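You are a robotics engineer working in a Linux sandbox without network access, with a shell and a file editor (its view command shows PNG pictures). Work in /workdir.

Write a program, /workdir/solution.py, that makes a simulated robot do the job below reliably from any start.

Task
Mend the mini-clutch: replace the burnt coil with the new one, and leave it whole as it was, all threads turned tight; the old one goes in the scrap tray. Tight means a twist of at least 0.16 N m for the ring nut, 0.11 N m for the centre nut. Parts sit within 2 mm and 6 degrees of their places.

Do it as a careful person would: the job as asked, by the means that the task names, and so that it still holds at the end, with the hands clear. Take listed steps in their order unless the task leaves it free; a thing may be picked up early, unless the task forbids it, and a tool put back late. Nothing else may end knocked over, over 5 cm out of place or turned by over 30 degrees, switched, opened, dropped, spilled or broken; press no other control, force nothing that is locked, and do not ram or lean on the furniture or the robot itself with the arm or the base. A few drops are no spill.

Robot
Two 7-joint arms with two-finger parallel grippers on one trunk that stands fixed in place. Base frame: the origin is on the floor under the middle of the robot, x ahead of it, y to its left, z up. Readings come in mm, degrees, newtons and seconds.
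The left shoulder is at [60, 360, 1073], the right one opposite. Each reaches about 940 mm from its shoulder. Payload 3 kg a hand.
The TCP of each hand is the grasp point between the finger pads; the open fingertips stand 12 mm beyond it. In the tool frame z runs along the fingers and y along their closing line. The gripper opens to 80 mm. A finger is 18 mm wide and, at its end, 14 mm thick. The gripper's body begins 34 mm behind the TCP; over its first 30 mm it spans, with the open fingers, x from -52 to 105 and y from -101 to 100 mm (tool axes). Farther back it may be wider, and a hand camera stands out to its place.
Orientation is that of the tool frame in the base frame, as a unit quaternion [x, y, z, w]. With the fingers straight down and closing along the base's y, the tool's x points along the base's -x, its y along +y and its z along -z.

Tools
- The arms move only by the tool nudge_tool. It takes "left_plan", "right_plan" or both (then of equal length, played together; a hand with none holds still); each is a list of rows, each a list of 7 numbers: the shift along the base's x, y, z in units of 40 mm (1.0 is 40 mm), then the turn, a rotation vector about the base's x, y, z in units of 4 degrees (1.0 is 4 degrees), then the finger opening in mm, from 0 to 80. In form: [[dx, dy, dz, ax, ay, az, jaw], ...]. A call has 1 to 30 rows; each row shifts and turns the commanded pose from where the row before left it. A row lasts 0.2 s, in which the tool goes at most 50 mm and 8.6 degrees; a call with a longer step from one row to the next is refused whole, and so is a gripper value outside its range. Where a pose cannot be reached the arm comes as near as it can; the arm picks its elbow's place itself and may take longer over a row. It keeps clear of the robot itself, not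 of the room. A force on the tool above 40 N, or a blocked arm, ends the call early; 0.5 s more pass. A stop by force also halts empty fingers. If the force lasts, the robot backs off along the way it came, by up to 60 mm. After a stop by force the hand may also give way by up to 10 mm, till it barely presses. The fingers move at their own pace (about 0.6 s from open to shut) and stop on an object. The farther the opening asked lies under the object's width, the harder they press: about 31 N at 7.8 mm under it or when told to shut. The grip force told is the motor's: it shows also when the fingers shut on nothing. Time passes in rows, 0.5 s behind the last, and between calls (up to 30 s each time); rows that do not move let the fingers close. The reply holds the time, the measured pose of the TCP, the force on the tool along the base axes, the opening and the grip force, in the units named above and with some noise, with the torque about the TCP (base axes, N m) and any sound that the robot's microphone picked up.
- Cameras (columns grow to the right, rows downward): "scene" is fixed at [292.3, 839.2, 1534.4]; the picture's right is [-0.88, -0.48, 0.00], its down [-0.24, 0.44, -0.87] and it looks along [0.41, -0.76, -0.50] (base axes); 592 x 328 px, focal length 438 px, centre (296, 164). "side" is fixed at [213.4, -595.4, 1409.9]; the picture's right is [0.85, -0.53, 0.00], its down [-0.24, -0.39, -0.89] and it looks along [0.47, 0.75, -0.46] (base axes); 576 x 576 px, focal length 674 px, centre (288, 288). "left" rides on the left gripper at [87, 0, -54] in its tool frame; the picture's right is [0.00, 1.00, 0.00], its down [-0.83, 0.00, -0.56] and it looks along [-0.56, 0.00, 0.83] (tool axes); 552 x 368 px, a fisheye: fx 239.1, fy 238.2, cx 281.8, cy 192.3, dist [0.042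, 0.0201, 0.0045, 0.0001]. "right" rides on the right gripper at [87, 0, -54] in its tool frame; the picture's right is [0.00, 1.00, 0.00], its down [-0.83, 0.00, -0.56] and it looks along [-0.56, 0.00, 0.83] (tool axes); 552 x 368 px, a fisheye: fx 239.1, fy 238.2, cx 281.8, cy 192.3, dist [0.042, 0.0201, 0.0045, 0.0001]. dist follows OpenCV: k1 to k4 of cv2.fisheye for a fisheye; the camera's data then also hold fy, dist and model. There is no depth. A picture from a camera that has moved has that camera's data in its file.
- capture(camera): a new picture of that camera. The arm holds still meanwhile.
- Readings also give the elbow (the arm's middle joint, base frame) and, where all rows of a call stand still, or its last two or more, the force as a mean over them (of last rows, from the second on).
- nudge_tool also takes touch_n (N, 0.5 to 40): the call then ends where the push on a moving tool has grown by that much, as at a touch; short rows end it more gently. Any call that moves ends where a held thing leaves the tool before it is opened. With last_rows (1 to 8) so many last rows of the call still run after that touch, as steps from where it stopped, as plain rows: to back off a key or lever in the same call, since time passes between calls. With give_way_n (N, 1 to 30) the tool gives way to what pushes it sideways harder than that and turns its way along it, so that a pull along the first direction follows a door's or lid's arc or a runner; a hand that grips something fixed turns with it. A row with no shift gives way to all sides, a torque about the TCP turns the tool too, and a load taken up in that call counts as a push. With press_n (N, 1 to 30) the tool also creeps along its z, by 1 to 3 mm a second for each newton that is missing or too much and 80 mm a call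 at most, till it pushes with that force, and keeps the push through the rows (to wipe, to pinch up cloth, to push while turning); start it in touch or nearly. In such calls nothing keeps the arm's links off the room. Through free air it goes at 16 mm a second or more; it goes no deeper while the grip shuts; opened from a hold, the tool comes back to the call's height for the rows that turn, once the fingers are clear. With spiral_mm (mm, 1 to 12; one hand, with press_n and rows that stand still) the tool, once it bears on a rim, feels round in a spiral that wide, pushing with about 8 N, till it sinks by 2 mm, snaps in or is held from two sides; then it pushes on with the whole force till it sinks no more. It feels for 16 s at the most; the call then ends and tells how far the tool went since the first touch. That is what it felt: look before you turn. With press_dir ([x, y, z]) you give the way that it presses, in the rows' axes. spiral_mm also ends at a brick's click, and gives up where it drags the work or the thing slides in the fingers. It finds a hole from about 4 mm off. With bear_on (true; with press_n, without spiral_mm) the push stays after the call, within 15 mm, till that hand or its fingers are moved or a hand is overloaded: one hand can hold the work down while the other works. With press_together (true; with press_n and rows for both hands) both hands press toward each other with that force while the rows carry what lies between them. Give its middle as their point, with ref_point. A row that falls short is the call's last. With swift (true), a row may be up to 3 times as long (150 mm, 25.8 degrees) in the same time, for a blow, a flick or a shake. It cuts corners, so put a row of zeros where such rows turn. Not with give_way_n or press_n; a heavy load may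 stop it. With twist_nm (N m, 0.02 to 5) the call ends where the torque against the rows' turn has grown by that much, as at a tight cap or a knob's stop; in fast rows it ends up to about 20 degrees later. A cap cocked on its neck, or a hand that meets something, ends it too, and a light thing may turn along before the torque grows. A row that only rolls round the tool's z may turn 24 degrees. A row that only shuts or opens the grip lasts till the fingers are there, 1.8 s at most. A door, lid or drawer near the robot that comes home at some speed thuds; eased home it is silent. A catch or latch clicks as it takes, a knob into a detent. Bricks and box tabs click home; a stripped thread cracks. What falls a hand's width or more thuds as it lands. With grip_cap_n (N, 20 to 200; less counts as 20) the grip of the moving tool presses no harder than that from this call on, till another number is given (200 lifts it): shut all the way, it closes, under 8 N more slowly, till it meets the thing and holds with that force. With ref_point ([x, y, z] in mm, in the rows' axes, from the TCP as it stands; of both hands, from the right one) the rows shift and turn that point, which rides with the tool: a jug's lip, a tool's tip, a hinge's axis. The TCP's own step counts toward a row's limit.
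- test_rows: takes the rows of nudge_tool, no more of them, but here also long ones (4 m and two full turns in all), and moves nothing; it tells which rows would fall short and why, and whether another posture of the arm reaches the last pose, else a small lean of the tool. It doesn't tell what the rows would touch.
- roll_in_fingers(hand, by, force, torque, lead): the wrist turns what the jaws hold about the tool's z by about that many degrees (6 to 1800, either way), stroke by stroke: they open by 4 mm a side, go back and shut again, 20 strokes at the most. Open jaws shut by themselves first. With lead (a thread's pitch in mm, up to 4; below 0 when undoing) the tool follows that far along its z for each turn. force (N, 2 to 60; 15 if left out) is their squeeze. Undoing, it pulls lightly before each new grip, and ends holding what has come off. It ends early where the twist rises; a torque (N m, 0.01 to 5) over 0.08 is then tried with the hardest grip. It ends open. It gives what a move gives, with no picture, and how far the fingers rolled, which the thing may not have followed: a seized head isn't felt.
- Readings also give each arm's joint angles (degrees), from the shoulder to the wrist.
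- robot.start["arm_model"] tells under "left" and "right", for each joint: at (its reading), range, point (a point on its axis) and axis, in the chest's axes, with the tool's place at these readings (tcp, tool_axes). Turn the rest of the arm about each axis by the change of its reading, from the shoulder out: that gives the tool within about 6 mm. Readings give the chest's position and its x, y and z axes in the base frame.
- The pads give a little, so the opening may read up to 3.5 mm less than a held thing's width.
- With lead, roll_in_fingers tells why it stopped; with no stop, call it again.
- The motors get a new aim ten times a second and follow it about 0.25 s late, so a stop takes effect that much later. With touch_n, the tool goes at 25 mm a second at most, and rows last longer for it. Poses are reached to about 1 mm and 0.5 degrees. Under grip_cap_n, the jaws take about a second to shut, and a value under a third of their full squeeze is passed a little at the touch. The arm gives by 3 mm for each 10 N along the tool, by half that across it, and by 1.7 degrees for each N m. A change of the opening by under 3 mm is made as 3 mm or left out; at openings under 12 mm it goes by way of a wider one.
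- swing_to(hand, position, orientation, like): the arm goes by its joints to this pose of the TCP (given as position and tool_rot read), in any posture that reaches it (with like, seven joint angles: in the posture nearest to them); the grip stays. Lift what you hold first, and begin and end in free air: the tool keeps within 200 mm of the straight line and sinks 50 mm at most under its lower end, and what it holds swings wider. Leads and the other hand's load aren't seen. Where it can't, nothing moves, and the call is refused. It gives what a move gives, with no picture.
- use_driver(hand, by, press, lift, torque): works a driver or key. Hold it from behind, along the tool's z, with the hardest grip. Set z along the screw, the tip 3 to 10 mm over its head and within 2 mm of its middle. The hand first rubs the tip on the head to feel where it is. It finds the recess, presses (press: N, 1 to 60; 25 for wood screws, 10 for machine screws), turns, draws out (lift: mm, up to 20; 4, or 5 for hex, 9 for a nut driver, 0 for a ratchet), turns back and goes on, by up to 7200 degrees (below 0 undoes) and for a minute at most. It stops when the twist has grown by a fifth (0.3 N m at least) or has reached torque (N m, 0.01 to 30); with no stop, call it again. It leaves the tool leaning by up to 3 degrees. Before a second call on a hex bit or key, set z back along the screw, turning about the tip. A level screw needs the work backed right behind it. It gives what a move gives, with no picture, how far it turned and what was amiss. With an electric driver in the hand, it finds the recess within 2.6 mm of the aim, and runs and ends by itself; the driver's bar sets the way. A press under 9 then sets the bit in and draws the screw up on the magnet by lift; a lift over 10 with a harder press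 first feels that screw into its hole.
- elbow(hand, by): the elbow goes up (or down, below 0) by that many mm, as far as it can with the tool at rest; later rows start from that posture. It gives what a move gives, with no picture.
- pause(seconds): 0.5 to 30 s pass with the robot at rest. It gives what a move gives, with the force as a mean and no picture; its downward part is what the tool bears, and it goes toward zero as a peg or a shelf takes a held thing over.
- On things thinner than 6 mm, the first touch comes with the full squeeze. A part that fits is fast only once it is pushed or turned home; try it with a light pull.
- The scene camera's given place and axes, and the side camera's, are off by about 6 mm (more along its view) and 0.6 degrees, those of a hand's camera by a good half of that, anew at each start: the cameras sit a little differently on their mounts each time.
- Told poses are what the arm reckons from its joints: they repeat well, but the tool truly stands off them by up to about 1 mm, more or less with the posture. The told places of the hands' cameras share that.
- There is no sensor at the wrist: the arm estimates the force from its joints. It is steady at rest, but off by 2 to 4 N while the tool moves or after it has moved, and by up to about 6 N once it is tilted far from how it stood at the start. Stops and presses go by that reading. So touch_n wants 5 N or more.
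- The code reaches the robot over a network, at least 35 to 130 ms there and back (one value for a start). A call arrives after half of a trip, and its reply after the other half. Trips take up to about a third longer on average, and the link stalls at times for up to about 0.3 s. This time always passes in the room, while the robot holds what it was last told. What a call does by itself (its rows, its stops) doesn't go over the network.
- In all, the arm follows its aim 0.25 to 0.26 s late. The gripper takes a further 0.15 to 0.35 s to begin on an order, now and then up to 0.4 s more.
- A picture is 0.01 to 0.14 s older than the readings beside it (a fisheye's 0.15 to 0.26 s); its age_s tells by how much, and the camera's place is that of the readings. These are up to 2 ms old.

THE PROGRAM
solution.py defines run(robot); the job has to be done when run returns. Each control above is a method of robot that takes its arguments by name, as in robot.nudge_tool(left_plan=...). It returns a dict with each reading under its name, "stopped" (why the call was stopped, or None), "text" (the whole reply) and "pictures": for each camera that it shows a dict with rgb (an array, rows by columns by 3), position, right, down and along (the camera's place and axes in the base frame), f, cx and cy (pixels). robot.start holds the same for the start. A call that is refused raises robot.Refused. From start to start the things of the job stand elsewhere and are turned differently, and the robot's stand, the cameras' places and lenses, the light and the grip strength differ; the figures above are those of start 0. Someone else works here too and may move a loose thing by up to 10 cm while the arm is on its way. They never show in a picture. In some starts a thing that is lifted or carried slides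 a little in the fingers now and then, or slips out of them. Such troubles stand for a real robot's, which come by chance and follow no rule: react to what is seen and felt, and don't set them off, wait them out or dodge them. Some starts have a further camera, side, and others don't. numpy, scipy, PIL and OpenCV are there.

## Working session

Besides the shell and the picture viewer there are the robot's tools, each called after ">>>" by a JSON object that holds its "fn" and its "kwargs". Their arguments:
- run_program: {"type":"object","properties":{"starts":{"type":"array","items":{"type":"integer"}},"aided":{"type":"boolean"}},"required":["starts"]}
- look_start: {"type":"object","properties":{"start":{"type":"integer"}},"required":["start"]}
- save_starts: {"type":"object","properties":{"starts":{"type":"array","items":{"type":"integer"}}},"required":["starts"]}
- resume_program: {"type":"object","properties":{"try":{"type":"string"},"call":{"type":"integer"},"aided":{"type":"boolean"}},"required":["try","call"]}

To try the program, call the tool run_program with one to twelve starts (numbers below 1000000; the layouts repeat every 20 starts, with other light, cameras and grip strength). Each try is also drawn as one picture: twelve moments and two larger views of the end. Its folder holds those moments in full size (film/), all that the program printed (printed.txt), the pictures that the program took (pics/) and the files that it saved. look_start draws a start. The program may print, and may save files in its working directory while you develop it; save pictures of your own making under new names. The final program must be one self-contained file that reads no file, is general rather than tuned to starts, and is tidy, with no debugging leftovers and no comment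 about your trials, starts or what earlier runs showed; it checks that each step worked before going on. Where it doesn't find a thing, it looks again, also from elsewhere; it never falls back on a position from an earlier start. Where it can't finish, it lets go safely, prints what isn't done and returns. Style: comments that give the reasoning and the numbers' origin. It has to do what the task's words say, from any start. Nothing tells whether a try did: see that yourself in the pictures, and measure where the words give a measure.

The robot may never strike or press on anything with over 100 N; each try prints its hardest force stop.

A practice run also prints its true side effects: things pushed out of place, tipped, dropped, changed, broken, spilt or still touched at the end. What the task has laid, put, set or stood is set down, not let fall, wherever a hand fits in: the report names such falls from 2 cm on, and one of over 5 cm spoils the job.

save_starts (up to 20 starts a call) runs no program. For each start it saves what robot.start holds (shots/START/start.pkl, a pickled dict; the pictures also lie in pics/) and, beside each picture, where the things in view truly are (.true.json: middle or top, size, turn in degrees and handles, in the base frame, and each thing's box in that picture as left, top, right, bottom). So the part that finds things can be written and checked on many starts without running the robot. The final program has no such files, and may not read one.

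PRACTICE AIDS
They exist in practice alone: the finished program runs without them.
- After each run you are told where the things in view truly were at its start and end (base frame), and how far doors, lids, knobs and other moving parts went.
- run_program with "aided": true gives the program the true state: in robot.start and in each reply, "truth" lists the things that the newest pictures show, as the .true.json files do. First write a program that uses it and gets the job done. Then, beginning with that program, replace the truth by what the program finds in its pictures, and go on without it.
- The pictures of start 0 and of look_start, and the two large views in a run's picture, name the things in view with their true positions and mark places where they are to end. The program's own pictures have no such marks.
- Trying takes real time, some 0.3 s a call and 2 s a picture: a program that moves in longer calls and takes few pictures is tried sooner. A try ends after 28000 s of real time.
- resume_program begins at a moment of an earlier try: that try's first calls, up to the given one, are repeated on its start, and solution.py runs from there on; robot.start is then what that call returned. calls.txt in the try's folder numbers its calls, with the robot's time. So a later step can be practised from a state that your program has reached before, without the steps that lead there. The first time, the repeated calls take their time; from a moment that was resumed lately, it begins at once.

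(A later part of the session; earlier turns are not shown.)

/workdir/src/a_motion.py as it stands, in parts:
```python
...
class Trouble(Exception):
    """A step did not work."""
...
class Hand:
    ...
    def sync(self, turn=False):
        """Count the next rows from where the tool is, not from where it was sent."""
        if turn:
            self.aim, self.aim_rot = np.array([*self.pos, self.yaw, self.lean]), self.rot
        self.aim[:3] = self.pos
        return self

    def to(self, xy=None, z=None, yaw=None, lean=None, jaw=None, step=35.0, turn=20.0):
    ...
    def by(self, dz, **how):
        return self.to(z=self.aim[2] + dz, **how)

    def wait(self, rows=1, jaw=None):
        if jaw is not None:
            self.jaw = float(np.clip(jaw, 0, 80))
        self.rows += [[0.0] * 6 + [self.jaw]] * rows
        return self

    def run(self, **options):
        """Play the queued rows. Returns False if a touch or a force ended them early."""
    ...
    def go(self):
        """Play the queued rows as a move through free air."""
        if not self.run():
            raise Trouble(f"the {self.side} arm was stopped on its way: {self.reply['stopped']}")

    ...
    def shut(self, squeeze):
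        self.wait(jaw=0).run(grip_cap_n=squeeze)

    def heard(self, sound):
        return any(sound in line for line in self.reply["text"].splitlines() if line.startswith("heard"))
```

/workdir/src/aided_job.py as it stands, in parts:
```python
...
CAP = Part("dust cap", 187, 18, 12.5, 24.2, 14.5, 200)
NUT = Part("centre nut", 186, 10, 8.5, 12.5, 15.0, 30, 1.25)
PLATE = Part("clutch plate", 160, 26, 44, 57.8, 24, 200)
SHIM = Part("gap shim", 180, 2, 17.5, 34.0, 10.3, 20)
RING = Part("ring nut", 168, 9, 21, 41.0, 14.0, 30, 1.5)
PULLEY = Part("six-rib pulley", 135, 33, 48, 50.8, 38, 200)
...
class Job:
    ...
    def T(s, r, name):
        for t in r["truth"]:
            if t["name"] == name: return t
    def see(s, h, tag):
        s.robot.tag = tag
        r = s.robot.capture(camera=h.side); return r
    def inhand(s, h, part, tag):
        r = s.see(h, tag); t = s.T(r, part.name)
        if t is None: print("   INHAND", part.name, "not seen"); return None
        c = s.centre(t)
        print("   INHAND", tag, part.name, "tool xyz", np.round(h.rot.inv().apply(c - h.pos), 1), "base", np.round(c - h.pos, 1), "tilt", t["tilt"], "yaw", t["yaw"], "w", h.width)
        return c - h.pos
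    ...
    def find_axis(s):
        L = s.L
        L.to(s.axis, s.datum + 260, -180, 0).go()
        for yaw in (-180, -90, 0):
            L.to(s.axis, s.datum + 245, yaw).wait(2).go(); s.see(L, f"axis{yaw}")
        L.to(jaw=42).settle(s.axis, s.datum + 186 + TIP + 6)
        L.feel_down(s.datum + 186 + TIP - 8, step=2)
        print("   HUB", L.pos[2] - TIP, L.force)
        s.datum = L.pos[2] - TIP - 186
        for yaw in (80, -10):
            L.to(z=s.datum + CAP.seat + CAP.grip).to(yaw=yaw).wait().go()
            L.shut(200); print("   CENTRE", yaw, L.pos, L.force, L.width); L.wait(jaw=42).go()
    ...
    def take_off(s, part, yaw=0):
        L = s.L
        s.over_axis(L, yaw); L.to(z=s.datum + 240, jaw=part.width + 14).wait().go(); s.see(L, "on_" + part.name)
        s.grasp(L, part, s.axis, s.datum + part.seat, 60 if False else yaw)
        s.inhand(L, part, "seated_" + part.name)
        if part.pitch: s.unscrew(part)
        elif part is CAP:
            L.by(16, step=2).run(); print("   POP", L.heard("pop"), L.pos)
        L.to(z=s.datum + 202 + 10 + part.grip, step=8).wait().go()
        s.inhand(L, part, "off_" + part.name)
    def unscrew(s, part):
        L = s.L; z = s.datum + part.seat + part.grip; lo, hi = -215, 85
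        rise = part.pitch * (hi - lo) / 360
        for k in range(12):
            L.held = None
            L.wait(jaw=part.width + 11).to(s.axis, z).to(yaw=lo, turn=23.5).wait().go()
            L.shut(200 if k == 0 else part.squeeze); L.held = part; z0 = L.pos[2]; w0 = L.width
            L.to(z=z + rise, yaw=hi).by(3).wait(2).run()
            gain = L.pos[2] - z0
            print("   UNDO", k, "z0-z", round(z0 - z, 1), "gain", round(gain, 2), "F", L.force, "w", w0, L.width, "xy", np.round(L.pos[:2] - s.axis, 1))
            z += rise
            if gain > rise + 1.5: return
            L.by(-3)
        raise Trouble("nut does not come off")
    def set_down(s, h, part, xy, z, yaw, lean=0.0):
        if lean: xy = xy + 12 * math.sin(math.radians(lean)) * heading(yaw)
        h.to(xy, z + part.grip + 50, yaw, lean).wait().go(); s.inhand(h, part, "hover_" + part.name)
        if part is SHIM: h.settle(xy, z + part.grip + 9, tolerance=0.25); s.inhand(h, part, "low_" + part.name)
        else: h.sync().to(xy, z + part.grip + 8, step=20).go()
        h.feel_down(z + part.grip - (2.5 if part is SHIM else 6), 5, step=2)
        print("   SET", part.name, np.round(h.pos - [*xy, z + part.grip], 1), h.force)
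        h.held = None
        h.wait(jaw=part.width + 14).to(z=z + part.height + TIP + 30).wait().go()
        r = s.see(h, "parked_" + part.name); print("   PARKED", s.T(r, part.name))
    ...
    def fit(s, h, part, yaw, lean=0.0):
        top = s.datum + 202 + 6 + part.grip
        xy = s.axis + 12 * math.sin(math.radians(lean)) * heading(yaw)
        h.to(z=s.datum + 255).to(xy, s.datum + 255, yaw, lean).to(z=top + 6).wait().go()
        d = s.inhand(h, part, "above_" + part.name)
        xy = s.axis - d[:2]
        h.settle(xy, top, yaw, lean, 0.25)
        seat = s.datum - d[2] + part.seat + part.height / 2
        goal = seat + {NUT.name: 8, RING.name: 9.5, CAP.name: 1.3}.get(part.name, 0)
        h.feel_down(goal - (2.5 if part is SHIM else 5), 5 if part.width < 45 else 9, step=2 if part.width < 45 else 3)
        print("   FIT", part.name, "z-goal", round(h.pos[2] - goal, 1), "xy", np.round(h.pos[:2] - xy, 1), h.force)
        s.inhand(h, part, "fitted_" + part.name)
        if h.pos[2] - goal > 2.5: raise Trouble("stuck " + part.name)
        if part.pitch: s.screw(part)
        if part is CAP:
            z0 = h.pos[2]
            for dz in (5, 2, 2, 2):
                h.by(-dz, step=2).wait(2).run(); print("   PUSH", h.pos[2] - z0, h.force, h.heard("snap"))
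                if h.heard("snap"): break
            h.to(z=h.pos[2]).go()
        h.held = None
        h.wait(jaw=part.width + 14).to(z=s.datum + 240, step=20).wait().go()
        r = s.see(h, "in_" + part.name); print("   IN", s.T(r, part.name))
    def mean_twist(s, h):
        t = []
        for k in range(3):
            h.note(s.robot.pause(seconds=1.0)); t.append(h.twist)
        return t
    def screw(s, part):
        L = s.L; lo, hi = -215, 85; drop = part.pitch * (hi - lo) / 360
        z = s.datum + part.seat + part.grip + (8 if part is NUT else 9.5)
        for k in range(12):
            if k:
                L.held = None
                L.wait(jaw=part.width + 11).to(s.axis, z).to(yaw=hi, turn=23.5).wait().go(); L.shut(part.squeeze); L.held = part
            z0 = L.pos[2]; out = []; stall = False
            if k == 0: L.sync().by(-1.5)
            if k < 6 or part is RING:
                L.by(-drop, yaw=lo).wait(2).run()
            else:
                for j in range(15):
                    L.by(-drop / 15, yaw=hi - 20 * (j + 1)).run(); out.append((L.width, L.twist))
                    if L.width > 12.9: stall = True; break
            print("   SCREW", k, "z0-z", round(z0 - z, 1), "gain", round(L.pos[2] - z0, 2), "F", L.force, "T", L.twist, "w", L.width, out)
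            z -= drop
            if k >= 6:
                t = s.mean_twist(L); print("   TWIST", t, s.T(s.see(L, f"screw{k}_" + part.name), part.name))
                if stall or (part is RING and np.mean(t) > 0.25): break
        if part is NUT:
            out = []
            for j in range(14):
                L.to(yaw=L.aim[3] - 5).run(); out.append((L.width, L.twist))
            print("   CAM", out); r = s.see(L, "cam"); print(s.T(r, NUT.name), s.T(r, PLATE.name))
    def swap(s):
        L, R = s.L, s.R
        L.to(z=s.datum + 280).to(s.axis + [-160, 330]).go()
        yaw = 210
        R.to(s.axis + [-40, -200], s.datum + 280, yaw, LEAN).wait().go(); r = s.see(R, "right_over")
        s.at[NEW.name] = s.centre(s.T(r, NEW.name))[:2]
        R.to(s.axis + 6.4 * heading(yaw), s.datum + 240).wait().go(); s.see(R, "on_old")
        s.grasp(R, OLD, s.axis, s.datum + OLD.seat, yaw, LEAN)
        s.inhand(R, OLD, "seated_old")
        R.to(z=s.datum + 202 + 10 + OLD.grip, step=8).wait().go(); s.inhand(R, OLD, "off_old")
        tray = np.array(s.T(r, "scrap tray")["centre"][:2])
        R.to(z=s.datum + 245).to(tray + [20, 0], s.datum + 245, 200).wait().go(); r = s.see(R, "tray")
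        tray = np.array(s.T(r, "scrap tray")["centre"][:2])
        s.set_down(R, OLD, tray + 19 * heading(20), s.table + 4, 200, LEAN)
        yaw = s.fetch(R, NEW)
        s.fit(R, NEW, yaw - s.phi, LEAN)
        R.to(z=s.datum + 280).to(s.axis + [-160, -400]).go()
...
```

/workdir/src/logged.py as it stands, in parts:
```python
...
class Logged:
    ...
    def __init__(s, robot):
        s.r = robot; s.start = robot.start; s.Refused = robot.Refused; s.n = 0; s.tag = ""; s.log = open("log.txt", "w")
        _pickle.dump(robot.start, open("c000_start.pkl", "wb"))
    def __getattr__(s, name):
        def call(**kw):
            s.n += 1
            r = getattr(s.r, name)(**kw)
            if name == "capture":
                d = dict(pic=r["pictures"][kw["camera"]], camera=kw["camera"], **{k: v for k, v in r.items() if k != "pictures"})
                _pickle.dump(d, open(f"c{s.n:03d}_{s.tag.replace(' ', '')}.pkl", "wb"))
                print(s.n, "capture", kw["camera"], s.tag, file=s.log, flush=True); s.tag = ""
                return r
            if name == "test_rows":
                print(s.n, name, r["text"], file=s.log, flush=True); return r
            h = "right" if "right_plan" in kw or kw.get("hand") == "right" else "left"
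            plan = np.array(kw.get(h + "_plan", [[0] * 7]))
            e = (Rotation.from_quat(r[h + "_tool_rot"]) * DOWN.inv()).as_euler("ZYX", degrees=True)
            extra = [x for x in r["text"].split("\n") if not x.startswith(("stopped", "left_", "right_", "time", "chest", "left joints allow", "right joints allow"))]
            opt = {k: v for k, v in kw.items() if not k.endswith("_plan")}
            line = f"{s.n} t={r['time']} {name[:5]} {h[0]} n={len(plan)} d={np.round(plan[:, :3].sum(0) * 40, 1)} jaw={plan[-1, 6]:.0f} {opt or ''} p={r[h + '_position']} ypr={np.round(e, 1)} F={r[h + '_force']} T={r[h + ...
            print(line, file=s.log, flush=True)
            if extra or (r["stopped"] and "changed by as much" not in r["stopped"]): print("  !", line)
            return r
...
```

View /workdir/pics/a.png

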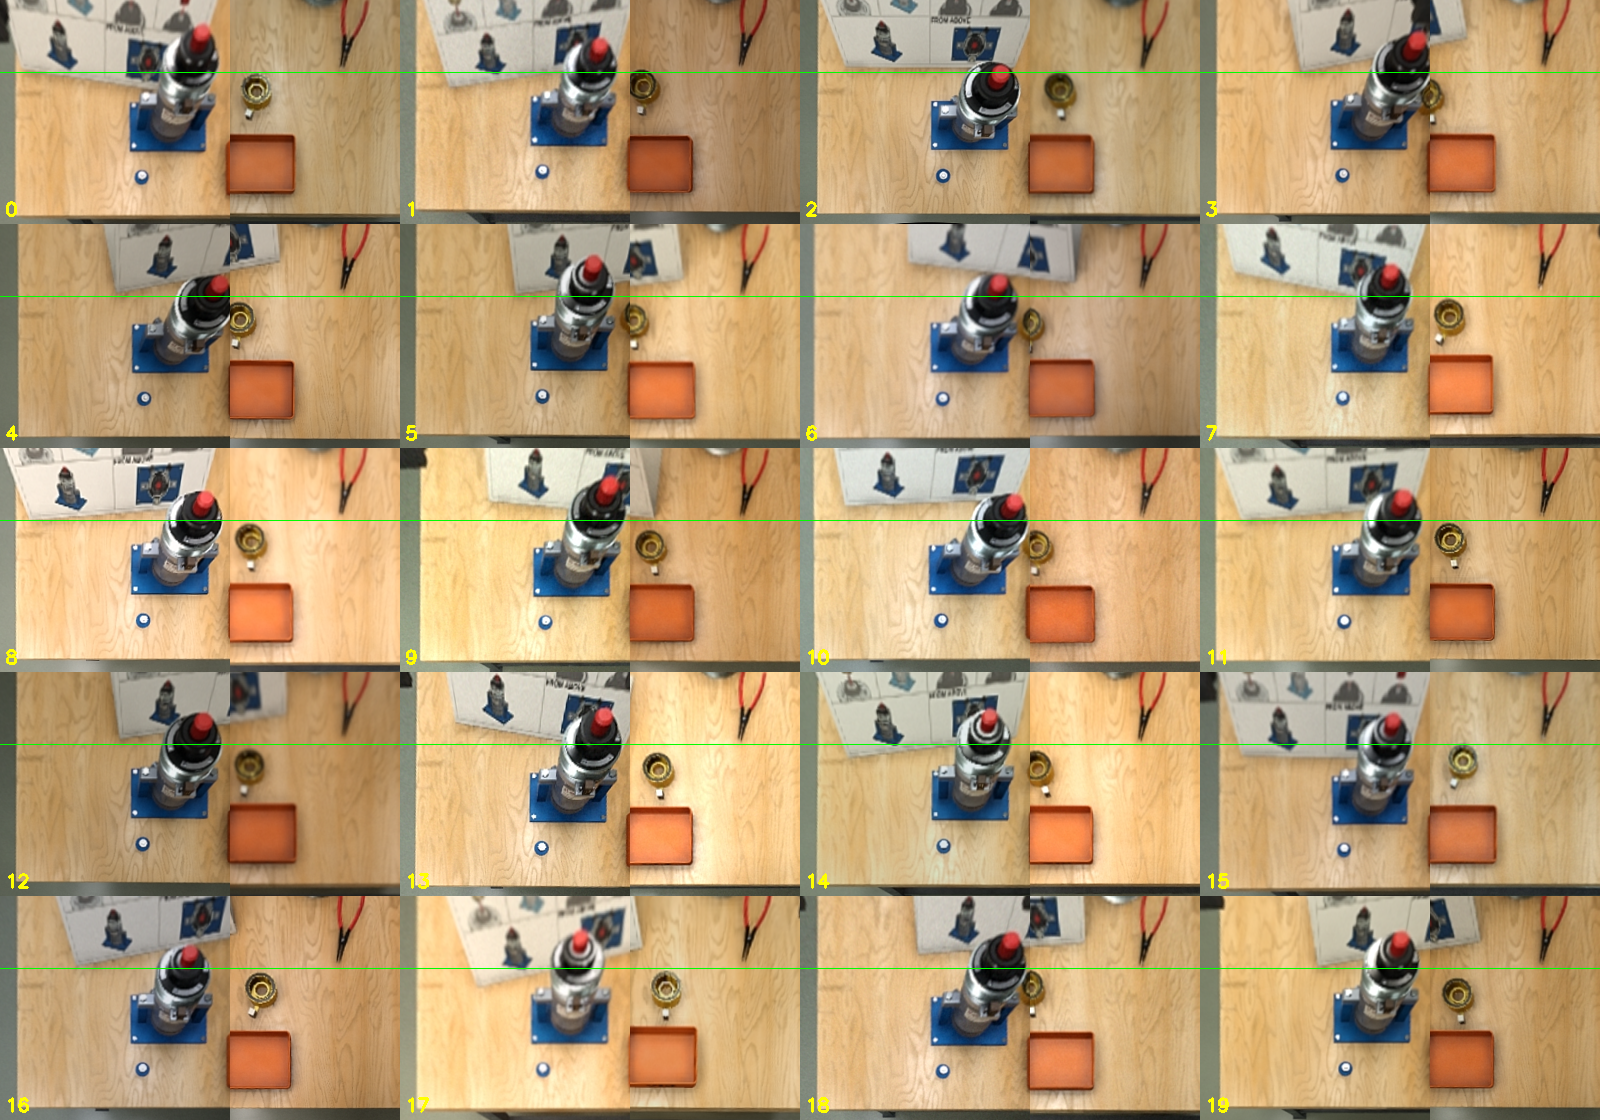

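```bash
cd /workdir && python3 - <<'E'
p='src/logged.py'; t=open(p).read()
t=t.replace("""d = dict(pic=r["pictures"][kw["camera"]], camera=kw["camera"], **{k: v for k, v in r.items() if k != "pictures"})""","""d = {**{k: v for k, v in s.last.items() if k not in ("pictures", "truth")}, **{k: v for k, v in r.items() if k != "pictures"}, "pic": r["pictures"][kw["camera"]], "camera": kw["camera"]}""")
t=t.replace("s.n = 0;","s.n = 0; s.last = robot.start;")
t=t.replace("""            h = "right" if""","""            s.last = r
            h = "right" if""")
open(p,'w').write(t)
p='src/aided_job.py'; t=open(p).read()
t=t.replace('186, 10, 8.5, 12.5, 15.0, 30, 1.25','186, 10, 8.5, 12.5, 16.0, 30, 1.25').replace('168, 9, 21, 41.0, 14.0, 30, 1.5','168, 9, 21, 41.0, 14.8, 30, 1.5')
a=t.index('    def unscrew'); b=t.index('    def set_down')
t=t[:a]+'''    def regrip(s, part, z, yaw, squeeze):
        L = s.L; L.held = None
        L.wait(jaw=part.width + 11).to(yaw=yaw, turn=23.5).go()
        L.sync().to(s.axis, z).shut(squeeze); L.held = part
    def unscrew(s, part):
        L = s.L; z = s.datum + part.seat + part.grip; lo, hi = -215, 85
        rise = part.pitch * (hi - lo) / 360
        for k in range(12):
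            s.regrip(part, z, lo, 200 if k == 0 else part.squeeze); z0 = L.pos[2]; w0 = L.width
            L.to(z=z + rise, yaw=hi).by(3).wait(1).run()
            gain = L.pos[2] - z0
            print("   UNDO", k, "z0-z", round(z0 - z, 1), "gain", round(gain, 2), "F", L.force, "w", w0, L.width, "xy", np.round(L.pos[:2] - s.axis, 1))
            z += rise
            if gain > rise + 1.5: return
            L.by(-3)
        raise Trouble("nut does not come off")
'''+t[b:]
a=t.index('    def mean_twist'); b=t.index('    def swap')
t=t[:a]+'''    def screw(s, part):
        L = s.L; lo, hi = -215, 85; drop = part.pitch * (hi - lo) / 360
        floor = s.datum + part.seat + part.grip
        z = floor + (8 if part is NUT else 9.5)
        for k in range(11):
            if k: s.regrip(part, z, hi, part.squeeze)
            z0 = L.pos[2]; out = []; stall = False
            if k == 0: L.sync().by(-1.5)
            if k < 7:
                L.by(-drop, yaw=lo).wait(1).run()
            else:
                least = L.width
                for j in range(15):
                    L.to(yaw=hi - 20 * (j + 1)).run(); out.append((L.width, L.twist)); least = min(least, L.width)
                    if part is NUT and L.width > least + 0.6: stall = True; break
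                    if part is RING and len(out) > 5 and np.mean([o[1] for o in out[-6:]]) > 0.25: stall = True; break
            print("   SCREW", k, "z0-z", round(z0 - z, 1), "gain", round(L.pos[2] - z0, 2), "F", L.force, "T", L.twist, "w", L.width, "g", L.reply["left_grasp_force"], out)
            z = max(z - drop, floor)
            if stall: break
        if part is NUT:
            if L.aim[3] < -140: s.regrip(part, z, L.aim[3] + 180, part.squeeze)
            out = []
            for j in range(14):
                L.to(yaw=L.aim[3] - 5).run(); out.append((L.width, L.twist))
            print("   CAM", out); r = s.see(L, "cam"); print(s.T(r, NUT.name), s.T(r, PLATE.name))
'''+t[b:]
t=t.replace("""for dz in (5, 2, 2, 2):""","""for dz in (7, 3, 2, 2, 2, 2, 2):""").replace("""if h.heard("snap"): break""","""if h.heard("snap") or h.force[2] > 30: break""")
t=t.replace("h.to(z=h.pos[2]).go()","h.to(z=h.pos[2]).run()")
t=t.replace("""        s.inhand(L, part, "seated_" + part.name)
        if part.pitch: s.unscrew(part)""","""        if not part.pitch: s.inhand(L, part, "seated_" + part.name)
        if part.pitch: s.unscrew(part)""")
t=t.replace("""L.by(16, step=2).run(); print""","""L.by(22, step=2).run(); print""")
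t=t.replace("""        for yaw in (80, -10):""","""        for yaw in (-90, 0):""")
open(p,'w').write(t)
E
cat src/a_motion.py src/logged.py src/aided_job.py > solution.py; python3 -c "import ast;ast.parse(open('/workdir/solution.py').read())"
```

```text
(no output)
```

>>> {"fn": "run_program", "kwargs": {"starts": [0,6,11,12,17,18], "aided": true}}

```text
start 0: the program ran to its end; ended at 770 s after 461 calls; force stops 0; side effects: none; picture: runs/025_start0/film.png
truly, at the start (base frame, mm): new coil middle [782.0, -76.0, 852.0], turned -108.0 degrees; six-rib pulley middle [720.0, 140.0, 992.0], turned -90.0 degrees; clutch plate middle [720.0, 140.0, 1013.0], turned -90.0 degrees; dust cap middle [720.0, 140.0, 1036.0], turned -90.0 degrees; burnt coil middle [705.0, 140.0, 982.0], turned -90.0 degrees; scrap top [615.0, -90.0, 844.0], turned -90.0 degrees
truly, at the end (base frame, mm): new coil middle [706.0, 140.0, 982.0], turned -90.0 degrees; six-rib pulley middle [720.0, 140.0, 992.0], turned -90.0 degrees; clutch plate middle [720.0, 140.0, 1013.0], turned -92.0 degrees; dust cap middle [720.0, 140.0, 1036.0], turned -90.0 degrees; burnt coil middle [618.0, -80.0, 856.0], turned -100.0 degrees; scrap top [615.0, -90.0, 844.0], turned -90.0 degrees; scrap tray middle [615.0, -90.0, 855.0], turned -90.0 degrees; leaflet middle [929.0, 282.0, 973.0], turned -99.0 degrees
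truly, parts that move: spare ring pliers grip turns from 0 (shut) to 9 (open) degrees: -0 at the start, -0 to -0 on the way, -0 at the end
-0.2 gain -0.9 F [-1.7 -0.1  4.8] T 0.21 w 12.2 g 31.4 []
   SCREW 1 z0-z -0.3 gain -0.8 F [-1.9 -0.5 -1.3] T 0.12 w 12.2 g 30.9 []
   SCREW 2 z0-z -0.6 gain -0.9 F [-1.3 -1.5 -0.9] T 0.12 w 12.2 g 31.6 []
   SCREW 3 z0-z -0.1 gain -0.9 F [-0.1 -0.8  0.1] T 0.11 w 12.2 g 31.2 []
   SCREW 4 z0-z -0.4 gain -0.9 F [-1.8 -0.9 -0.3] T 0.15 w 12.2 g 30.7 []
   SCREW 5 z0-z 0.4 gain -0.9 F [1.8 0.5 1.5] T 0.14 w 12.2 g 30.9 []
   SCREW 6 z0-z 0.2 gain -1.3 F [-1.5 -1.5 -0.2] T 0.09 w 12.2 g 31.7 []
   SCREW 7 z0-z -0.1 gain -0.1 F [ 2.3 -3.1  0.1] T 0.22 w 13.9 g 31.6 [(12.2, 0.14), (12.2, 0.11), (12.5, 0.28), (13.9, 0.22)]
   CAM [(13.9, 0.19), (13.6, 0.18), (13.6, 0.17), (13.3, 0.01), (12.8, 0.08), (12.2, 0.04), (12.2, 0.31), (12.5, 0.3), (13.0, 0.28), (13.3, 0.24), (13.6, 0.26), (13.9, 0.31), (13.9, 0.2), (13.9, 0.23)]
{'name': 'centre nut', 'centre': [720.0, 140.0, 1031.0], 'size': [17.0, 17.0, 10.0], 'yaw': 151.0, 'tilt': 0, 'foot_top_z': [1026.0, 1036.0]} {'name': 'clutch plate', 'centre': [720.0, 140.0, 1013.0], 'size': [88.0, 88.0, 26.0], 'yaw': -92.0, 'tilt': 0, 'foot_top_z': [1000.0, 1026.0]}
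   IN {'name': 'centre nut', 'centre': [720.0, 140.0, 1031.0], 'size': [17.0, 17.0, 10.0], 'yaw': 151.0, 'tilt': 0, 'foot_top_z': [1026.0, 1036.0]}
   FOUND dust cap [550. 340. 849.] moved 0.0 -90.0 0 TCP [ 549.7  340.5 1009.9]
   CHOICE (15.0, 0)
   FOUND dust cap [550. 340. 849.] moved 0.0 -90.0 0 TCP [550.1 340.1 899.7]
   GRASP dust cap [-0.4  0.  -0.2] 24.1 [-1.3 -0.9  0.8]
   INHAND gripped_dust cap dust cap tool xyz [-0.4 -0.   5.3] base [ 0.4  0.  -5.3] tilt 0 yaw -90.0 w 24.1
   INHAND lifted_dust cap dust cap tool xyz [-0.5  0.5  5.1] base [ 0.5  0.5 -5.1] tilt 0 yaw -90.0 w 24.1
   INHAND above_dust cap dust cap tool xyz [-0.5 -0.2  5. ] base [ 0.5 -0.2 -5. ] tilt 0 yaw -90.0 w 24.1
   FIT dust cap z-goal -0.2 xy [-0.2 -0.2] [-1.4 -0.5 -0.2]
   INHAND fitted_dust cap dust cap tool xyz [-0.7 -0.   4.5] base [ 0.7  0.  -4.5] tilt 0 yaw -90.0 w 24.1
   PUSH -0.20000000000004547 [-3.9  0.6 10.9] False
   PUSH -0.2999999999999545 [-3.4 -0.3 15.3] False
   PUSH -0.40000000000009095 [-6.2  1.6 18.7] False
  ! 457 t=766.6 nudge l n=3 d=[ 0.  0. -2.] jaw=0  p=[719.2, 139.7, 1041.1] ypr=[ 0.2 -0.6 -0. ] F=[-10.0, 1.1, 19.7] T=0.27 w=24.1 g=31.2 q7=24.3  ['heard: snap']
   PUSH -1.400000000000091 [-10.    1.1  19.7] True
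   IN {'name': 'dust cap', 'centre': [720.0, 140.0, 1036.0], 'size': [25.0, 25.0, 18.0], 'yaw': -90.0, 'tilt': 0, 'foot_top_z': [1027.0, 1045.0]}

start 6: the program ran to its end; ended at 648 s after 397 calls; force stops 0; side effects: none; picture: runs/025_start6/film.png
truly, at the start (base frame, mm): new coil middle [758.0, -65.0, 852.0], turned -91.0 degrees; six-rib pulley middle [720.0, 90.0, 992.0], turned -90.0 degrees; clutch plate middle [720.0, 90.0, 1013.0], turned -90.0 degrees; dust cap middle [720.0, 90.0, 1036.0], turned -90.0 degrees; burnt coil middle [705.0, 90.0, 982.0], turned -90.0 degrees; scrap top [615.0, -140.0, 844.0], turned -90.0 degrees; scrap tray middle [615.0, -140.0, 855.0], turned -90.0 degrees
truly, at the end (base frame, mm): new coil middle [705.0, 90.0, 982.0], turned -90.0 degrees; six-rib pulley middle [720.0, 90.0, 992.0], turned -90.0 degrees; gap shim middle [720.0, 90.0, 1021.0], turned -91.0 degrees; clutch plate middle [625.0, 430.0, 853.0], turned -94.0 degrees; ring nut middle [720.0, 90.0, 1013.0], turned 138.0 degrees; centre nut middle [605.0, 315.0, 845.0], turned 60.0 degrees; dust cap middle [550.0, 290.0, 849.0], turned -90.0 degrees; burnt coil middle [618.0, -130.0, 856.0], turned -100.0 degrees; scrap top [615.0, -140.0, 844.0], turned -90.0 degrees; scrap tray middle [615.0, -140.0, 855.0], turned -90.0 degrees
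truly, parts that move: spare ring pliers grip turns from 0 (shut) to 9 (open) degrees: -0 at the start, -0 to -0 on the way, -0 at the end
3.0, 24.0], 'yaw': -90.0, 'tilt': 0, 'foot_top_z': [970.0, 994.0]}, {'name': 'six-rib pulley', 'centre': [720.0, 90.0, 992.0], 'size': [96.0, 96.0, 33.0], 'yaw': -90.0, 'tilt': 0, 'foot_top_z': [975.0, 1008.0]}, {'name': 'gap shim', 'centre': [720.0, 90.0, 1021.0], 'size': [35.0, 35.0, 2.0], 'yaw': -91.0, 'tilt': 0, 'foot_top_z': [1020.0, 1022.0]}, {'name': 'clutch plate', 'centre': [625.0, 430.0, 853.0], 'size': [88.0, 88.0, 26.0], 'yaw': -94.0, 'tilt': 0, 'foot_top_z': [840.0, 866.0]}, {'name': 'ring nut', 'centre': [720.0, 90.0, 1013.0], 'size': [42.0, 42.0, 9.0], 'yaw': 138.0, 'tilt': 0, 'foot_top_z': [1008.0, 1017.0]}, {'name': 'centre nut', 'centre': [605.0, 315.0, 845.0], 'size': [17.0, 17.0, 10.0], 'yaw': 60.0, 'tilt': 0, 'foot_top_z': [840.0, 849.0]}, {'name': 'dust cap', 'centre': [550.0, 290.0, 849.0], 'size': [25.0, 25.0, 18.0], 'yaw': -90.0, 'tilt': 0, 'foot_top_z': [840.0, 858.0]}, {'name': 'burnt coil', 'centre': [618.0, -130.0, 856.0], 'size': [73.0, 103.0, 24.0], 'yaw': -100.0, 'tilt': 0, 'foot_top_z': [844.0, 868.0]}, {'name': 'scrap', 'top': [615.0, -140.0, 844.0], 'size': [164.0, 129.0], 'yaw': -90.0}, {'name': 'scrap tray', 'centre': [615.0, -140.0, 855.0], 'size': [170.0, 135.0, 30.0], 'yaw': -90.0, 'tilt': 0, 'foot_top_z': [840.0, 870.0]}]
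left [('new coil', [705.0, 90.0, 982.0], 0), ('six-rib pulley', [720.0, 90.0, 992.0], 0), ('gap shim', [720.0, 90.0, 1021.0], 0), ('clutch plate', [625.0, 430.0, 853.0], 0), ('ring nut', [720.0, 90.0, 1013.0], 0), ('centre nut', [605.0, 315.0, 845.0], 0), ('dust cap', [550.0, 290.0, 849.0], 0), ('burnt coil', [618.0, -130.0, 856.0], 0), ('scrap', None, None), ('scrap tray', [615.0, -140.0, 855.0], 0)]
right [('new coil', [705.0, 90.0, 982.0], 0), ('six-rib pulley', [720.0, 90.0, 992.0], 0), ('gap shim', [720.0, 90.0, 1021.0], 0), ('clutch plate', [625.0, 430.0, 853.0], 0), ('ring nut', [720.0, 90.0, 1013.0], 0), ('centre nut', [605.0, 315.0, 845.0], 0), ('dust cap', [550.0, 290.0, 849.0], 0), ('burnt coil', [618.0, -130.0, 856.0], 0), ('scrap', None, None), ('scrap tray', [615.0, -140.0, 855.0], 0)]
scene [('new coil', [705.0, 90.0, 982.0], 0), ('six-rib pulley', [720.0, 90.0, 992.0], 0), ('gap shim', [720.0, 90.0, 1021.0], 0), ('clutch plate', [625.0, 430.0, 853.0], 0), ('ring nut', [720.0, 90.0, 1013.0], 0), ('centre nut', [605.0, 315.0, 845.0], 0), ('dust cap', [550.0, 290.0, 849.0], 0), ('burnt coil', [618.0, -130.0, 856.0], 0), ('scrap', None, None), ('scrap tray', [615.0, -140.0, 855.0], 0)]

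start 11: the program ran to its end; ended at 748 s after 447 calls; force stops 0; side effects: none; picture: runs/025_start11/film.png
truly, at the start (base frame, mm): new coil middle [778.0, -170.0, 852.0], turned -81.0 degrees; six-rib pulley middle [720.0, 40.0, 992.0], turned -90.0 degrees; clutch plate middle [720.0, 40.0, 1013.0], turned -90.0 degrees; dust cap middle [720.0, 40.0, 1036.0], turned -90.0 degrees; burnt coil middle [705.0, 40.0, 982.0], turned -90.0 degrees; scrap top [615.0, -190.0, 844.0], turned -90.0 degrees
truly, at the end (base frame, mm): new coil middle [705.0, 40.0, 982.0], turned -90.0 degrees; six-rib pulley middle [720.0, 40.0, 992.0], turned -89.0 degrees; clutch plate middle [720.0, 40.0, 1013.0], turned -92.0 degrees; centre nut middle [720.0, 40.0, 1031.0], turned 150.0 degrees; dust cap middle [517.0, 233.0, 849.0], turned -79.0 degrees; burnt coil middle [618.0, -181.0, 856.0], turned -100.0 degrees; scrap top [615.0, -190.0, 844.0], turned -90.0 degrees; scrap tray middle [615.0, -190.0, 855.0], turned -90.0 degrees; leaflet middle [956.0, 154.0, 973.0], turned -86.0 degrees
truly, parts that move: spare ring pliers grip turns from 0 (shut) to 9 (open) degrees: -0 at the start, -0 to -0 on the way, -0 at the end
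0.8, 2.7, -1.0] T=0.14 w=0.0 g=23.0 q7=16.7 stopped in row 5 (left hand): the held thing left the tool; the commanded pose is now the  
TROUBLE the dust cap slipped out of the fingers
[{'name': 'new coil', 'centre': [705.0, 40.0, 982.0], 'size': [73.0, 103.0, 24.0], 'yaw': -90.0, 'tilt': 0, 'foot_top_z': [970.0, 994.0]}, {'name': 'six-rib pulley', 'centre': [720.0, 40.0, 992.0], 'size': [96.0, 96.0, 33.0], 'yaw': -89.0, 'tilt': 0, 'foot_top_z': [975.0, 1008.0]}, {'name': 'clutch plate', 'centre': [720.0, 40.0, 1013.0], 'size': [88.0, 88.0, 26.0], 'yaw': -92.0, 'tilt': 0, 'foot_top_z': [1000.0, 1026.0]}, {'name': 'centre nut', 'centre': [720.0, 40.0, 1031.0], 'size': [17.0, 17.0, 10.0], 'yaw': 150.0, 'tilt': 0, 'foot_top_z': [1026.0, 1036.0]}, {'name': 'dust cap', 'centre': [517.0, 233.0, 849.0], 'size': [25.0, 25.0, 18.0], 'yaw': -79.0, 'tilt': 0, 'foot_top_z': [840.0, 858.0]}, {'name': 'burnt coil', 'centre': [618.0, -181.0, 856.0], 'size': [73.0, 103.0, 24.0], 'yaw': -100.0, 'tilt': 0, 'foot_top_z': [844.0, 868.0]}, {'name': 'scrap', 'top': [615.0, -190.0, 844.0], 'size': [164.0, 129.0], 'yaw': -90.0}, {'name': 'scrap tray', 'centre': [615.0, -190.0, 855.0], 'size': [170.0, 135.0, 30.0], 'yaw': -90.0, 'tilt': 0, 'foot_top_z': [840.0, 870.0]}, {'name': 'leaflet', 'centre': [956.0, 154.0, 973.0], 'size': [420.0, 193.0, 265.0], 'yaw': -86.0, 'tilt': 0, 'foot_top_z': [840.0, 1105.0]}]
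left [('new coil', [705.0, 40.0, 982.0], 0), ('six-rib pulley', [720.0, 40.0, 992.0], 0), ('clutch plate', [720.0, 40.0, 1013.0], 0), ('centre nut', [720.0, 40.0, 1031.0], 0), ('dust cap', [517.0, 233.0, 849.0], 0), ('burnt coil', [618.0, -181.0, 856.0], 0), ('scrap', None, None), ('scrap tray', [615.0, -190.0, 855.0], 0), ('leaflet', [956.0, 154.0, 973.0], 0)]
right [('new coil', [705.0, 40.0, 982.0], 0), ('six-rib pulley', [720.0, 40.0, 992.0], 0), ('clutch plate', [720.0, 40.0, 1013.0], 0), ('centre nut', [720.0, 40.0, 1031.0], 0), ('dust cap', [517.0, 233.0, 849.0], 0), ('burnt coil', [618.0, -181.0, 856.0], 0), ('scrap', None, None), ('scrap tray', [615.0, -190.0, 855.0], 0), ('leaflet', [956.0, 154.0, 973.0], 0)]
scene [('new coil', [705.0, 40.0, 982.0], 0), ('six-rib pulley', [720.0, 40.0, 992.0], 0), ('clutch plate', [720.0, 40.0, 1013.0], 0), ('centre nut', [720.0, 40.0, 1031.0], 0), ('dust cap', [517.0, 233.0, 849.0], 0), ('burnt coil', [618.0, -181.0, 856.0], 0), ('scrap', None, None), ('scrap tray', [615.0, -190.0, 855.0], 0), ('leaflet', [956.0, 154.0, 973.0], 0)]

start 12: the program ran to its end; ended at 759 s after 464 calls; force stops 0; side effects: none; picture: runs/025_start12/film.png
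truly, at the start (base frame, mm): new coil middle [764.0, -109.0, 852.0], turned -103.0 degrees; six-rib pulley middle [720.0, 90.0, 992.0], turned -90.0 degrees; clutch plate middle [720.0, 90.0, 1013.0], turned -90.0 degrees; dust cap middle [720.0, 90.0, 1036.0], turned -90.0 degrees; burnt coil middle [705.0, 90.0, 982.0], turned -90.0 degrees; scrap top [615.0, -140.0, 844.0], turned -90.0 degrees
truly, at the end (base frame, mm): new coil middle [705.0, 90.0, 982.0], turned -90.0 degrees; six-rib pulley middle [720.0, 90.0, 992.0], turned -90.0 degrees; clutch plate middle [720.0, 90.0, 1013.0], turned -93.0 degrees; dust cap middle [720.0, 90.0, 1036.0], turned -90.0 degrees; burnt coil middle [620.0, -131.0, 856.0], turned -99.0 degrees; scrap top [615.0, -140.0, 844.0], turned -90.0 degrees; scrap tray middle [615.0, -140.0, 855.0], turned -90.0 degrees; leaflet middle [981.0, 20.0, 973.0], turned -82.0 degrees
truly, parts that move: spare ring pliers grip turns from 0 (shut) to 9 (open) degrees: -0 at the start, -0 to -0 on the way, -0 at the end
.  1.4 3.9]
   INHAND fitted_centre nut centre nut tool xyz [-0.1  0.2 10.6] base [ -0.2   0.1 -10.6] tilt 0 yaw 145.0 w 12.2
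   SCREW 0 z0-z -1.1 gain -1.0 F [-1.   1.8  5.8] T 0.23 w 12.2 g 25.4 []
   SCREW 1 z0-z -0.2 gain -0.9 F [3.5 1.6 1.6] T 0.16 w 12.2 g 26.1 []
   SCREW 2 z0-z 0.8 gain -1.2 F [-0.2  0.2  1.8] T 0.04 w 12.2 g 26.7 []
   SCREW 3 z0-z -0.5 gain -1.0 F [1.  0.2 1.4] T 0.09 w 12.2 g 26.1 []
   SCREW 4 z0-z -0.6 gain -0.8 F [-4.5  1.4  2.1] T 0.35 w 12.2 g 26.7 []
   SCREW 5 z0-z 0.4 gain -1.3 F [-0.3  1.   6.3] T 0.1 w 12.2 g 26.4 []
   SCREW 6 z0-z -0.2 gain -0.6 F [0.1 1.3 3.2] T 0.19 w 12.2 g 26.4 []
   SCREW 7 z0-z 0.5 gain -0.1 F [-0.6  1.1  3. ] T 0.35 w 13.0 g 28.5 [(12.2, 0.13), (12.2, 0.11), (13.0, 0.35)]
   CAM [(13.3, 0.42), (13.5, 0.49), (13.8, 0.19), (13.8, 0.34), (13.8, 0.21), (13.8, 0.22), (13.5, 0.2), (13.0, 0.09), (12.5, 0.03), (12.2, 0.12), (12.2, 0.52), (12.7, 0.48), (13.0, 0.5), (13.5, 0.47)]
{'name': 'centre nut', 'centre': [720.0, 90.0, 1031.0], 'size': [17.0, 17.0, 10.0], 'yaw': 152.0, 'tilt': 0, 'foot_top_z': [1026.0, 1036.0]} {'name': 'clutch plate', 'centre': [720.0, 90.0, 1013.0], 'size': [88.0, 88.0, 26.0], 'yaw': -93.0, 'tilt': 0, 'foot_top_z': [1000.0, 1026.0]}
   IN {'name': 'centre nut', 'centre': [720.0, 90.0, 1031.0], 'size': [17.0, 17.0, 10.0], 'yaw': 152.0, 'tilt': 0, 'foot_top_z': [1026.0, 1036.0]}
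   FOUND dust cap [551. 289. 849.] moved 1.4 -90.0 0 TCP [ 549.7  289.8 1010. ]
   CHOICE (15.0, 0)
   FOUND dust cap [551. 289. 849.] moved 0.0 -90.0 0 TCP [551.4 288.9 900.3]
   GRASP dust cap [-0.3 -0.1  0. ] 24.2 [0.5 1.3 1.8]
   INHAND gripped_dust cap dust cap tool xyz [-0.4  0.1  5.5] base [ 0.3  0.1 -5.5] tilt 0 yaw -90.0 w 24.2
   INHAND lifted_dust cap dust cap tool xyz [0.2 0.6 4.8] base [-0.2  0.6 -4.8] tilt 0 yaw -90.0 w 24.2
   INHAND above_dust cap dust cap tool xyz [-0.4  0.3  5.2] base [ 0.4  0.3 -5.2] tilt 0 yaw -90.0 w 24.2
   FIT dust cap z-goal -0.5 xy [ 0.3 -0.1] [0.3 1.3 3.2]
   INHAND fitted_dust cap dust cap tool xyz [-0.1  0.4  4.7] base [ 0.1  0.4 -4.7] tilt 0 yaw -90.0 w 24.2
   PUSH -0.40000000000009095 [ 0.8  1.6 13. ] False
  ! 460 t=755.7 nudge l n=4 d=[ 0.  0. -3.] jaw=0  p=[719.8, 89.8, 1041.5] ypr=[ 0.1 -0.3  0.1] F=[-2.2, 3.0, 17.1] T=0.17 w=24.2 g=35.1 q7=27.5  ['heard: snap']
   PUSH -1.2000000000000455 [-2.2  3.  17.1] True
   IN {'name': 'dust cap', 'centre': [720.0, 90.0, 1036.0], 'size': [25.0, 25.0, 18.0], 'yaw': -90.0, 'tilt': 0, 'foot_top_z': [1027.0, 1045.0]}

start 17: the program ran to its end; ended at 798 s after 520 calls; force stops 0; side effects: none; picture: runs/025_start17/film.png
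truly, at the start (base frame, mm): new coil middle [766.0, -151.0, 852.0], turned -91.0 degrees; six-rib pulley middle [720.0, 90.0, 992.0], turned -90.0 degrees; clutch plate middle [720.0, 90.0, 1013.0], turned -90.0 degrees; dust cap middle [720.0, 90.0, 1036.0], turned -90.0 degrees; burnt coil middle [705.0, 90.0, 982.0], turned -90.0 degrees; scrap top [615.0, -140.0, 844.0], turned -90.0 degrees
truly, at the end (base frame, mm): new coil middle [705.0, 90.0, 982.0], turned -90.0 degrees; six-rib pulley middle [720.0, 90.0, 992.0], turned -90.0 degrees; clutch plate middle [720.0, 90.0, 1013.0], turned -92.0 degrees; dust cap middle [720.0, 90.0, 1036.0], turned -91.0 degrees; burnt coil middle [618.0, -130.0, 856.0], turned -100.0 degrees; scrap top [615.0, -140.0, 844.0], turned -90.0 degrees; leaflet middle [940.0, 135.0, 973.0], turned -77.0 degrees; scrap tray middle [615.0, -140.0, 855.0], turned -90.0 degrees
truly, parts that move: spare ring pliers grip turns from 0 (shut) to 9 (open) degrees: -0 at the start, -0 to -0 on the way, -0 at the end
nut tool xyz [-0.9  0.3 11.1] base [ -0.2   0.9 -11.1] tilt 0 yaw 145.0 w 12.3
   SCREW 0 z0-z -1.2 gain -1.1 F [0.2 3.2 5.2] T -0.16 w 12.3 g 26.6 []
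   SCREW 1 z0-z 0.3 gain -1.4 F [ 0.4 -1.8  0.9] T -0.19 w 12.3 g 28.7 []
   SCREW 2 z0-z -0.1 gain -1.1 F [ 0.3 -0.2  0.3] T -0.23 w 12.3 g 27.4 []
   SCREW 3 z0-z 0.2 gain -1.0 F [3.3 0.9 0.1] T -0.16 w 12.3 g 27.9 []
   SCREW 4 z0-z -0.7 gain -1.2 F [ 4.   0.3 -0.5] T -0.19 w 12.3 g 28.5 []
   SCREW 5 z0-z 0.4 gain -1.2 F [3.  2.9 2.2] T -0.23 w 12.3 g 28.5 []
   SCREW 6 z0-z 0.1 gain -1.2 F [ 0.2  0.5 -1.3] T -0.18 w 12.3 g 28.4 []
   SCREW 7 z0-z 0.8 gain -0.3 F [-0.3  1.4 -0.7] T -0.19 w 13.8 g 34.8 [(12.3, -0.23), (12.3, -0.26), (12.9, -0.03), (13.8, -0.19)]
   CAM [(13.8, -0.17), (13.5, -0.25), (13.2, -0.21), (12.9, -0.22), (12.6, -0.26), (12.3, -0.07), (12.3, 0.02), (12.9, -0.01), (13.2, 0.01), (13.5, -0.03), (13.8, -0.06), (13.8, -0.08), (13.5, -0.13), (13.5, -0.23)]
{'name': 'centre nut', 'centre': [720.0, 90.0, 1031.0], 'size': [17.0, 17.0, 10.0], 'yaw': 154.0, 'tilt': 0, 'foot_top_z': [1026.0, 1036.0]} {'name': 'clutch plate', 'centre': [720.0, 90.0, 1013.0], 'size': [88.0, 88.0, 26.0], 'yaw': -92.0, 'tilt': 0, 'foot_top_z': [1000.0, 1026.0]}
   IN {'name': 'centre nut', 'centre': [720.0, 90.0, 1031.0], 'size': [17.0, 17.0, 10.0], 'yaw': 154.0, 'tilt': 0, 'foot_top_z': [1026.0, 1036.0]}
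   FOUND dust cap [550. 290. 849.] moved 0.0 -90.0 0 TCP [ 549.9  289.5 1010.6]
   CHOICE (15.0, 0)
   FOUND dust cap [550. 290. 849.] moved 0.0 -90.0 0 TCP [549.6 289.4 900.6]
   GRASP dust cap [ 0.1  0.1 -0.1] 24.0 [ 0.2  0.  -0.3]
   INHAND gripped_dust cap dust cap tool xyz [ 0.2 -0.1  5.4] base [-0.1 -0.1 -5.4] tilt 0 yaw -90.0 w 24.0
   INHAND lifted_dust cap dust cap tool xyz [ 0.4 -0.2  5.7] base [-0.3 -0.2 -5.7] tilt 0 yaw -90.0 w 24.0
   INHAND above_dust cap dust cap tool xyz [-0.5 -0.1  5.8] base [ 0.6 -0.1 -5.8] tilt 0 yaw -90.0 w 24.0
   FIT dust cap z-goal -1.3 xy [ 0.2 -0.5] [-0.5  0.5  0.9]
   INHAND fitted_dust cap dust cap tool xyz [-0.4  0.4  5.1] base [ 0.4  0.4 -5.1] tilt 1 yaw -91.0 w 24.0
   PUSH -0.1999999999998181 [ 0.1  0.4 11.1] False
  ! 516 t=793.8 nudge l n=4 d=[ 0.  0. -3.] jaw=0  p=[719.7, 90.1, 1041.8] ypr=[-0.1 -0.5 -0.2] F=[-2.9, 1.5, 14.8] T=-0.1 w=24.0 g=38.8 q7=30.6  ['heard: snap']
   PUSH -1.2999999999999545 [-2.9  1.5 14.8] True
   IN {'name': 'dust cap', 'centre': [720.0, 90.0, 1036.0], 'size': [25.0, 25.0, 18.0], 'yaw': -91.0, 'tilt': 0, 'foot_top_z': [1027.0, 1045.0]}

start 18: the program ran to its end; ended at 773 s after 461 calls; force stops 0; side effects: none; picture: runs/025_start18/film.png
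truly, at the start (base frame, mm): new coil middle [783.0, 33.0, 852.0], turned -84.0 degrees; six-rib pulley middle [720.0, 190.0, 992.0], turned -90.0 degrees; clutch plate middle [720.0, 190.0, 1013.0], turned -90.0 degrees; dust cap middle [720.0, 190.0, 1036.0], turned -90.0 degrees; burnt coil middle [705.0, 190.0, 982.0], turned -90.0 degrees; scrap top [615.0, -40.0, 844.0], turned -90.0 degrees
truly, at the end (base frame, mm): new coil middle [705.0, 190.0, 982.0], turned -90.0 degrees; six-rib pulley middle [720.0, 190.0, 992.0], turned -90.0 degrees; clutch plate middle [720.0, 190.0, 1013.0], turned -92.0 degrees; dust cap middle [720.0, 190.0, 1036.0], turned -91.0 degrees; burnt coil middle [618.0, -31.0, 856.0], turned -100.0 degrees; scrap top [615.0, -40.0, 844.0], turned -90.0 degrees; scrap tray middle [615.0, -40.0, 855.0], turned -90.0 degrees; leaflet middle [1000.0, 115.0, 973.0], turned -86.0 degrees
truly, parts that move: spare ring pliers grip turns from 0 (shut) to 9 (open) degrees: -0 at the start, -0 to -0 on the way, -0 at the end
re nut centre nut tool xyz [ 0.1 -0.2 11.5] base [  0.2  -0.1 -11.5] tilt 0 yaw 145.0 w 12.2
   SCREW 0 z0-z 0.2 gain -1.2 F [-0.7 -1.1  3.1] T 0.1 w 12.2 g 29.0 []
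   SCREW 1 z0-z -0.5 gain -1.0 F [-5.7 -0.5 -1.7] T 0.06 w 12.2 g 28.9 []
   SCREW 2 z0-z 0.4 gain -1.1 F [-4.6 -1.8  0.1] T 0.19 w 12.2 g 29.5 []
   SCREW 3 z0-z 0.6 gain -1.1 F [-5.3 -1.2  0.3] T 0.03 w 12.2 g 29.0 []
   SCREW 4 z0-z 1.0 gain -1.1 F [-1.8  0.5  1.1] T 0.08 w 12.2 g 29.2 []
   SCREW 5 z0-z 0.0 gain -1.2 F [-0.9 -1.   0.1] T 0.01 w 12.2 g 29.0 []
   SCREW 6 z0-z 0.2 gain -1.2 F [ 0.1 -1.7  1.5] T 0.03 w 12.2 g 29.1 []
   SCREW 7 z0-z -0.3 gain -0.1 F [-0.3 -2.6 -1.2] T 0.0 w 13.9 g 29.0 [(12.2, 0.02), (12.2, 0.08), (12.7, 0.32), (13.9, 0.0)]
   CAM [(13.9, 0.03), (13.9, 0.06), (13.5, -0.08), (13.1, -0.05), (12.7, -0.03), (12.3, 0.13), (12.2, 0.04), (12.5, 0.15), (13.1, 0.23), (13.5, 0.09), (13.7, 0.34), (13.9, 0.19), (13.9, 0.25), (13.9, 0.07)]
{'name': 'centre nut', 'centre': [720.0, 190.0, 1031.0], 'size': [17.0, 17.0, 10.0], 'yaw': 152.0, 'tilt': 0, 'foot_top_z': [1026.0, 1036.0]} {'name': 'clutch plate', 'centre': [720.0, 190.0, 1013.0], 'size': [88.0, 88.0, 26.0], 'yaw': -92.0, 'tilt': 0, 'foot_top_z': [1000.0, 1026.0]}
   IN {'name': 'centre nut', 'centre': [720.0, 190.0, 1031.0], 'size': [17.0, 17.0, 10.0], 'yaw': 152.0, 'tilt': 0, 'foot_top_z': [1026.0, 1036.0]}
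   FOUND dust cap [550. 390. 849.] moved 0.0 -91.0 0 TCP [ 549.1  389.3 1009.9]
   CHOICE (15.0, 0)
   FOUND dust cap [550. 390. 849.] moved 0.0 -91.0 0 TCP [549.7 389.2 900.4]
   GRASP dust cap [-0.3 -0.1  0.4] 24.1 [-2.1 -1.  -1.2]
   INHAND gripped_dust cap dust cap tool xyz [-0.3  0.1  5.9] base [ 0.3  0.1 -5.9] tilt 0 yaw -91.0 w 24.1
   INHAND lifted_dust cap dust cap tool xyz [-0.5  0.5  5.6] base [ 0.5  0.5 -5.6] tilt 0 yaw -91.0 w 24.1
   INHAND above_dust cap dust cap tool xyz [ 0.3 -0.   5.8] base [-0.3  0.  -5.8] tilt 0 yaw -91.0 w 24.1
   FIT dust cap z-goal -0.3 xy [-0.2 -0.3] [ 0.3 -0.4 -1.7]
   INHAND fitted_dust cap dust cap tool xyz [0.1 0.3 5.1] base [-0.1  0.3 -5.1] tilt 0 yaw -91.0 w 24.1
   PUSH -0.2999999999999545 [-3.   0.8  8.9] False
  ! 457 t=769.0 nudge l n=4 d=[ 0.  0. -3.] jaw=0  p=[719.8, 189.9, 1041.7] ypr=[ 0.1 -0.2 -0. ] F=[-6.3, 2.1, 12.8] T=0.07 w=24.1 g=29.2 q7=18.9  ['heard: snap']
   PUSH -1.3999999999998636 [-6.3  2.1 12.8] True
   IN {'name': 'dust cap', 'centre': [720.0, 190.0, 1036.0], 'size': [25.0, 25.0, 18.0], 'yaw': -91.0, 'tilt': 0, 'foot_top_z': [1027.0, 1045.0]}
```

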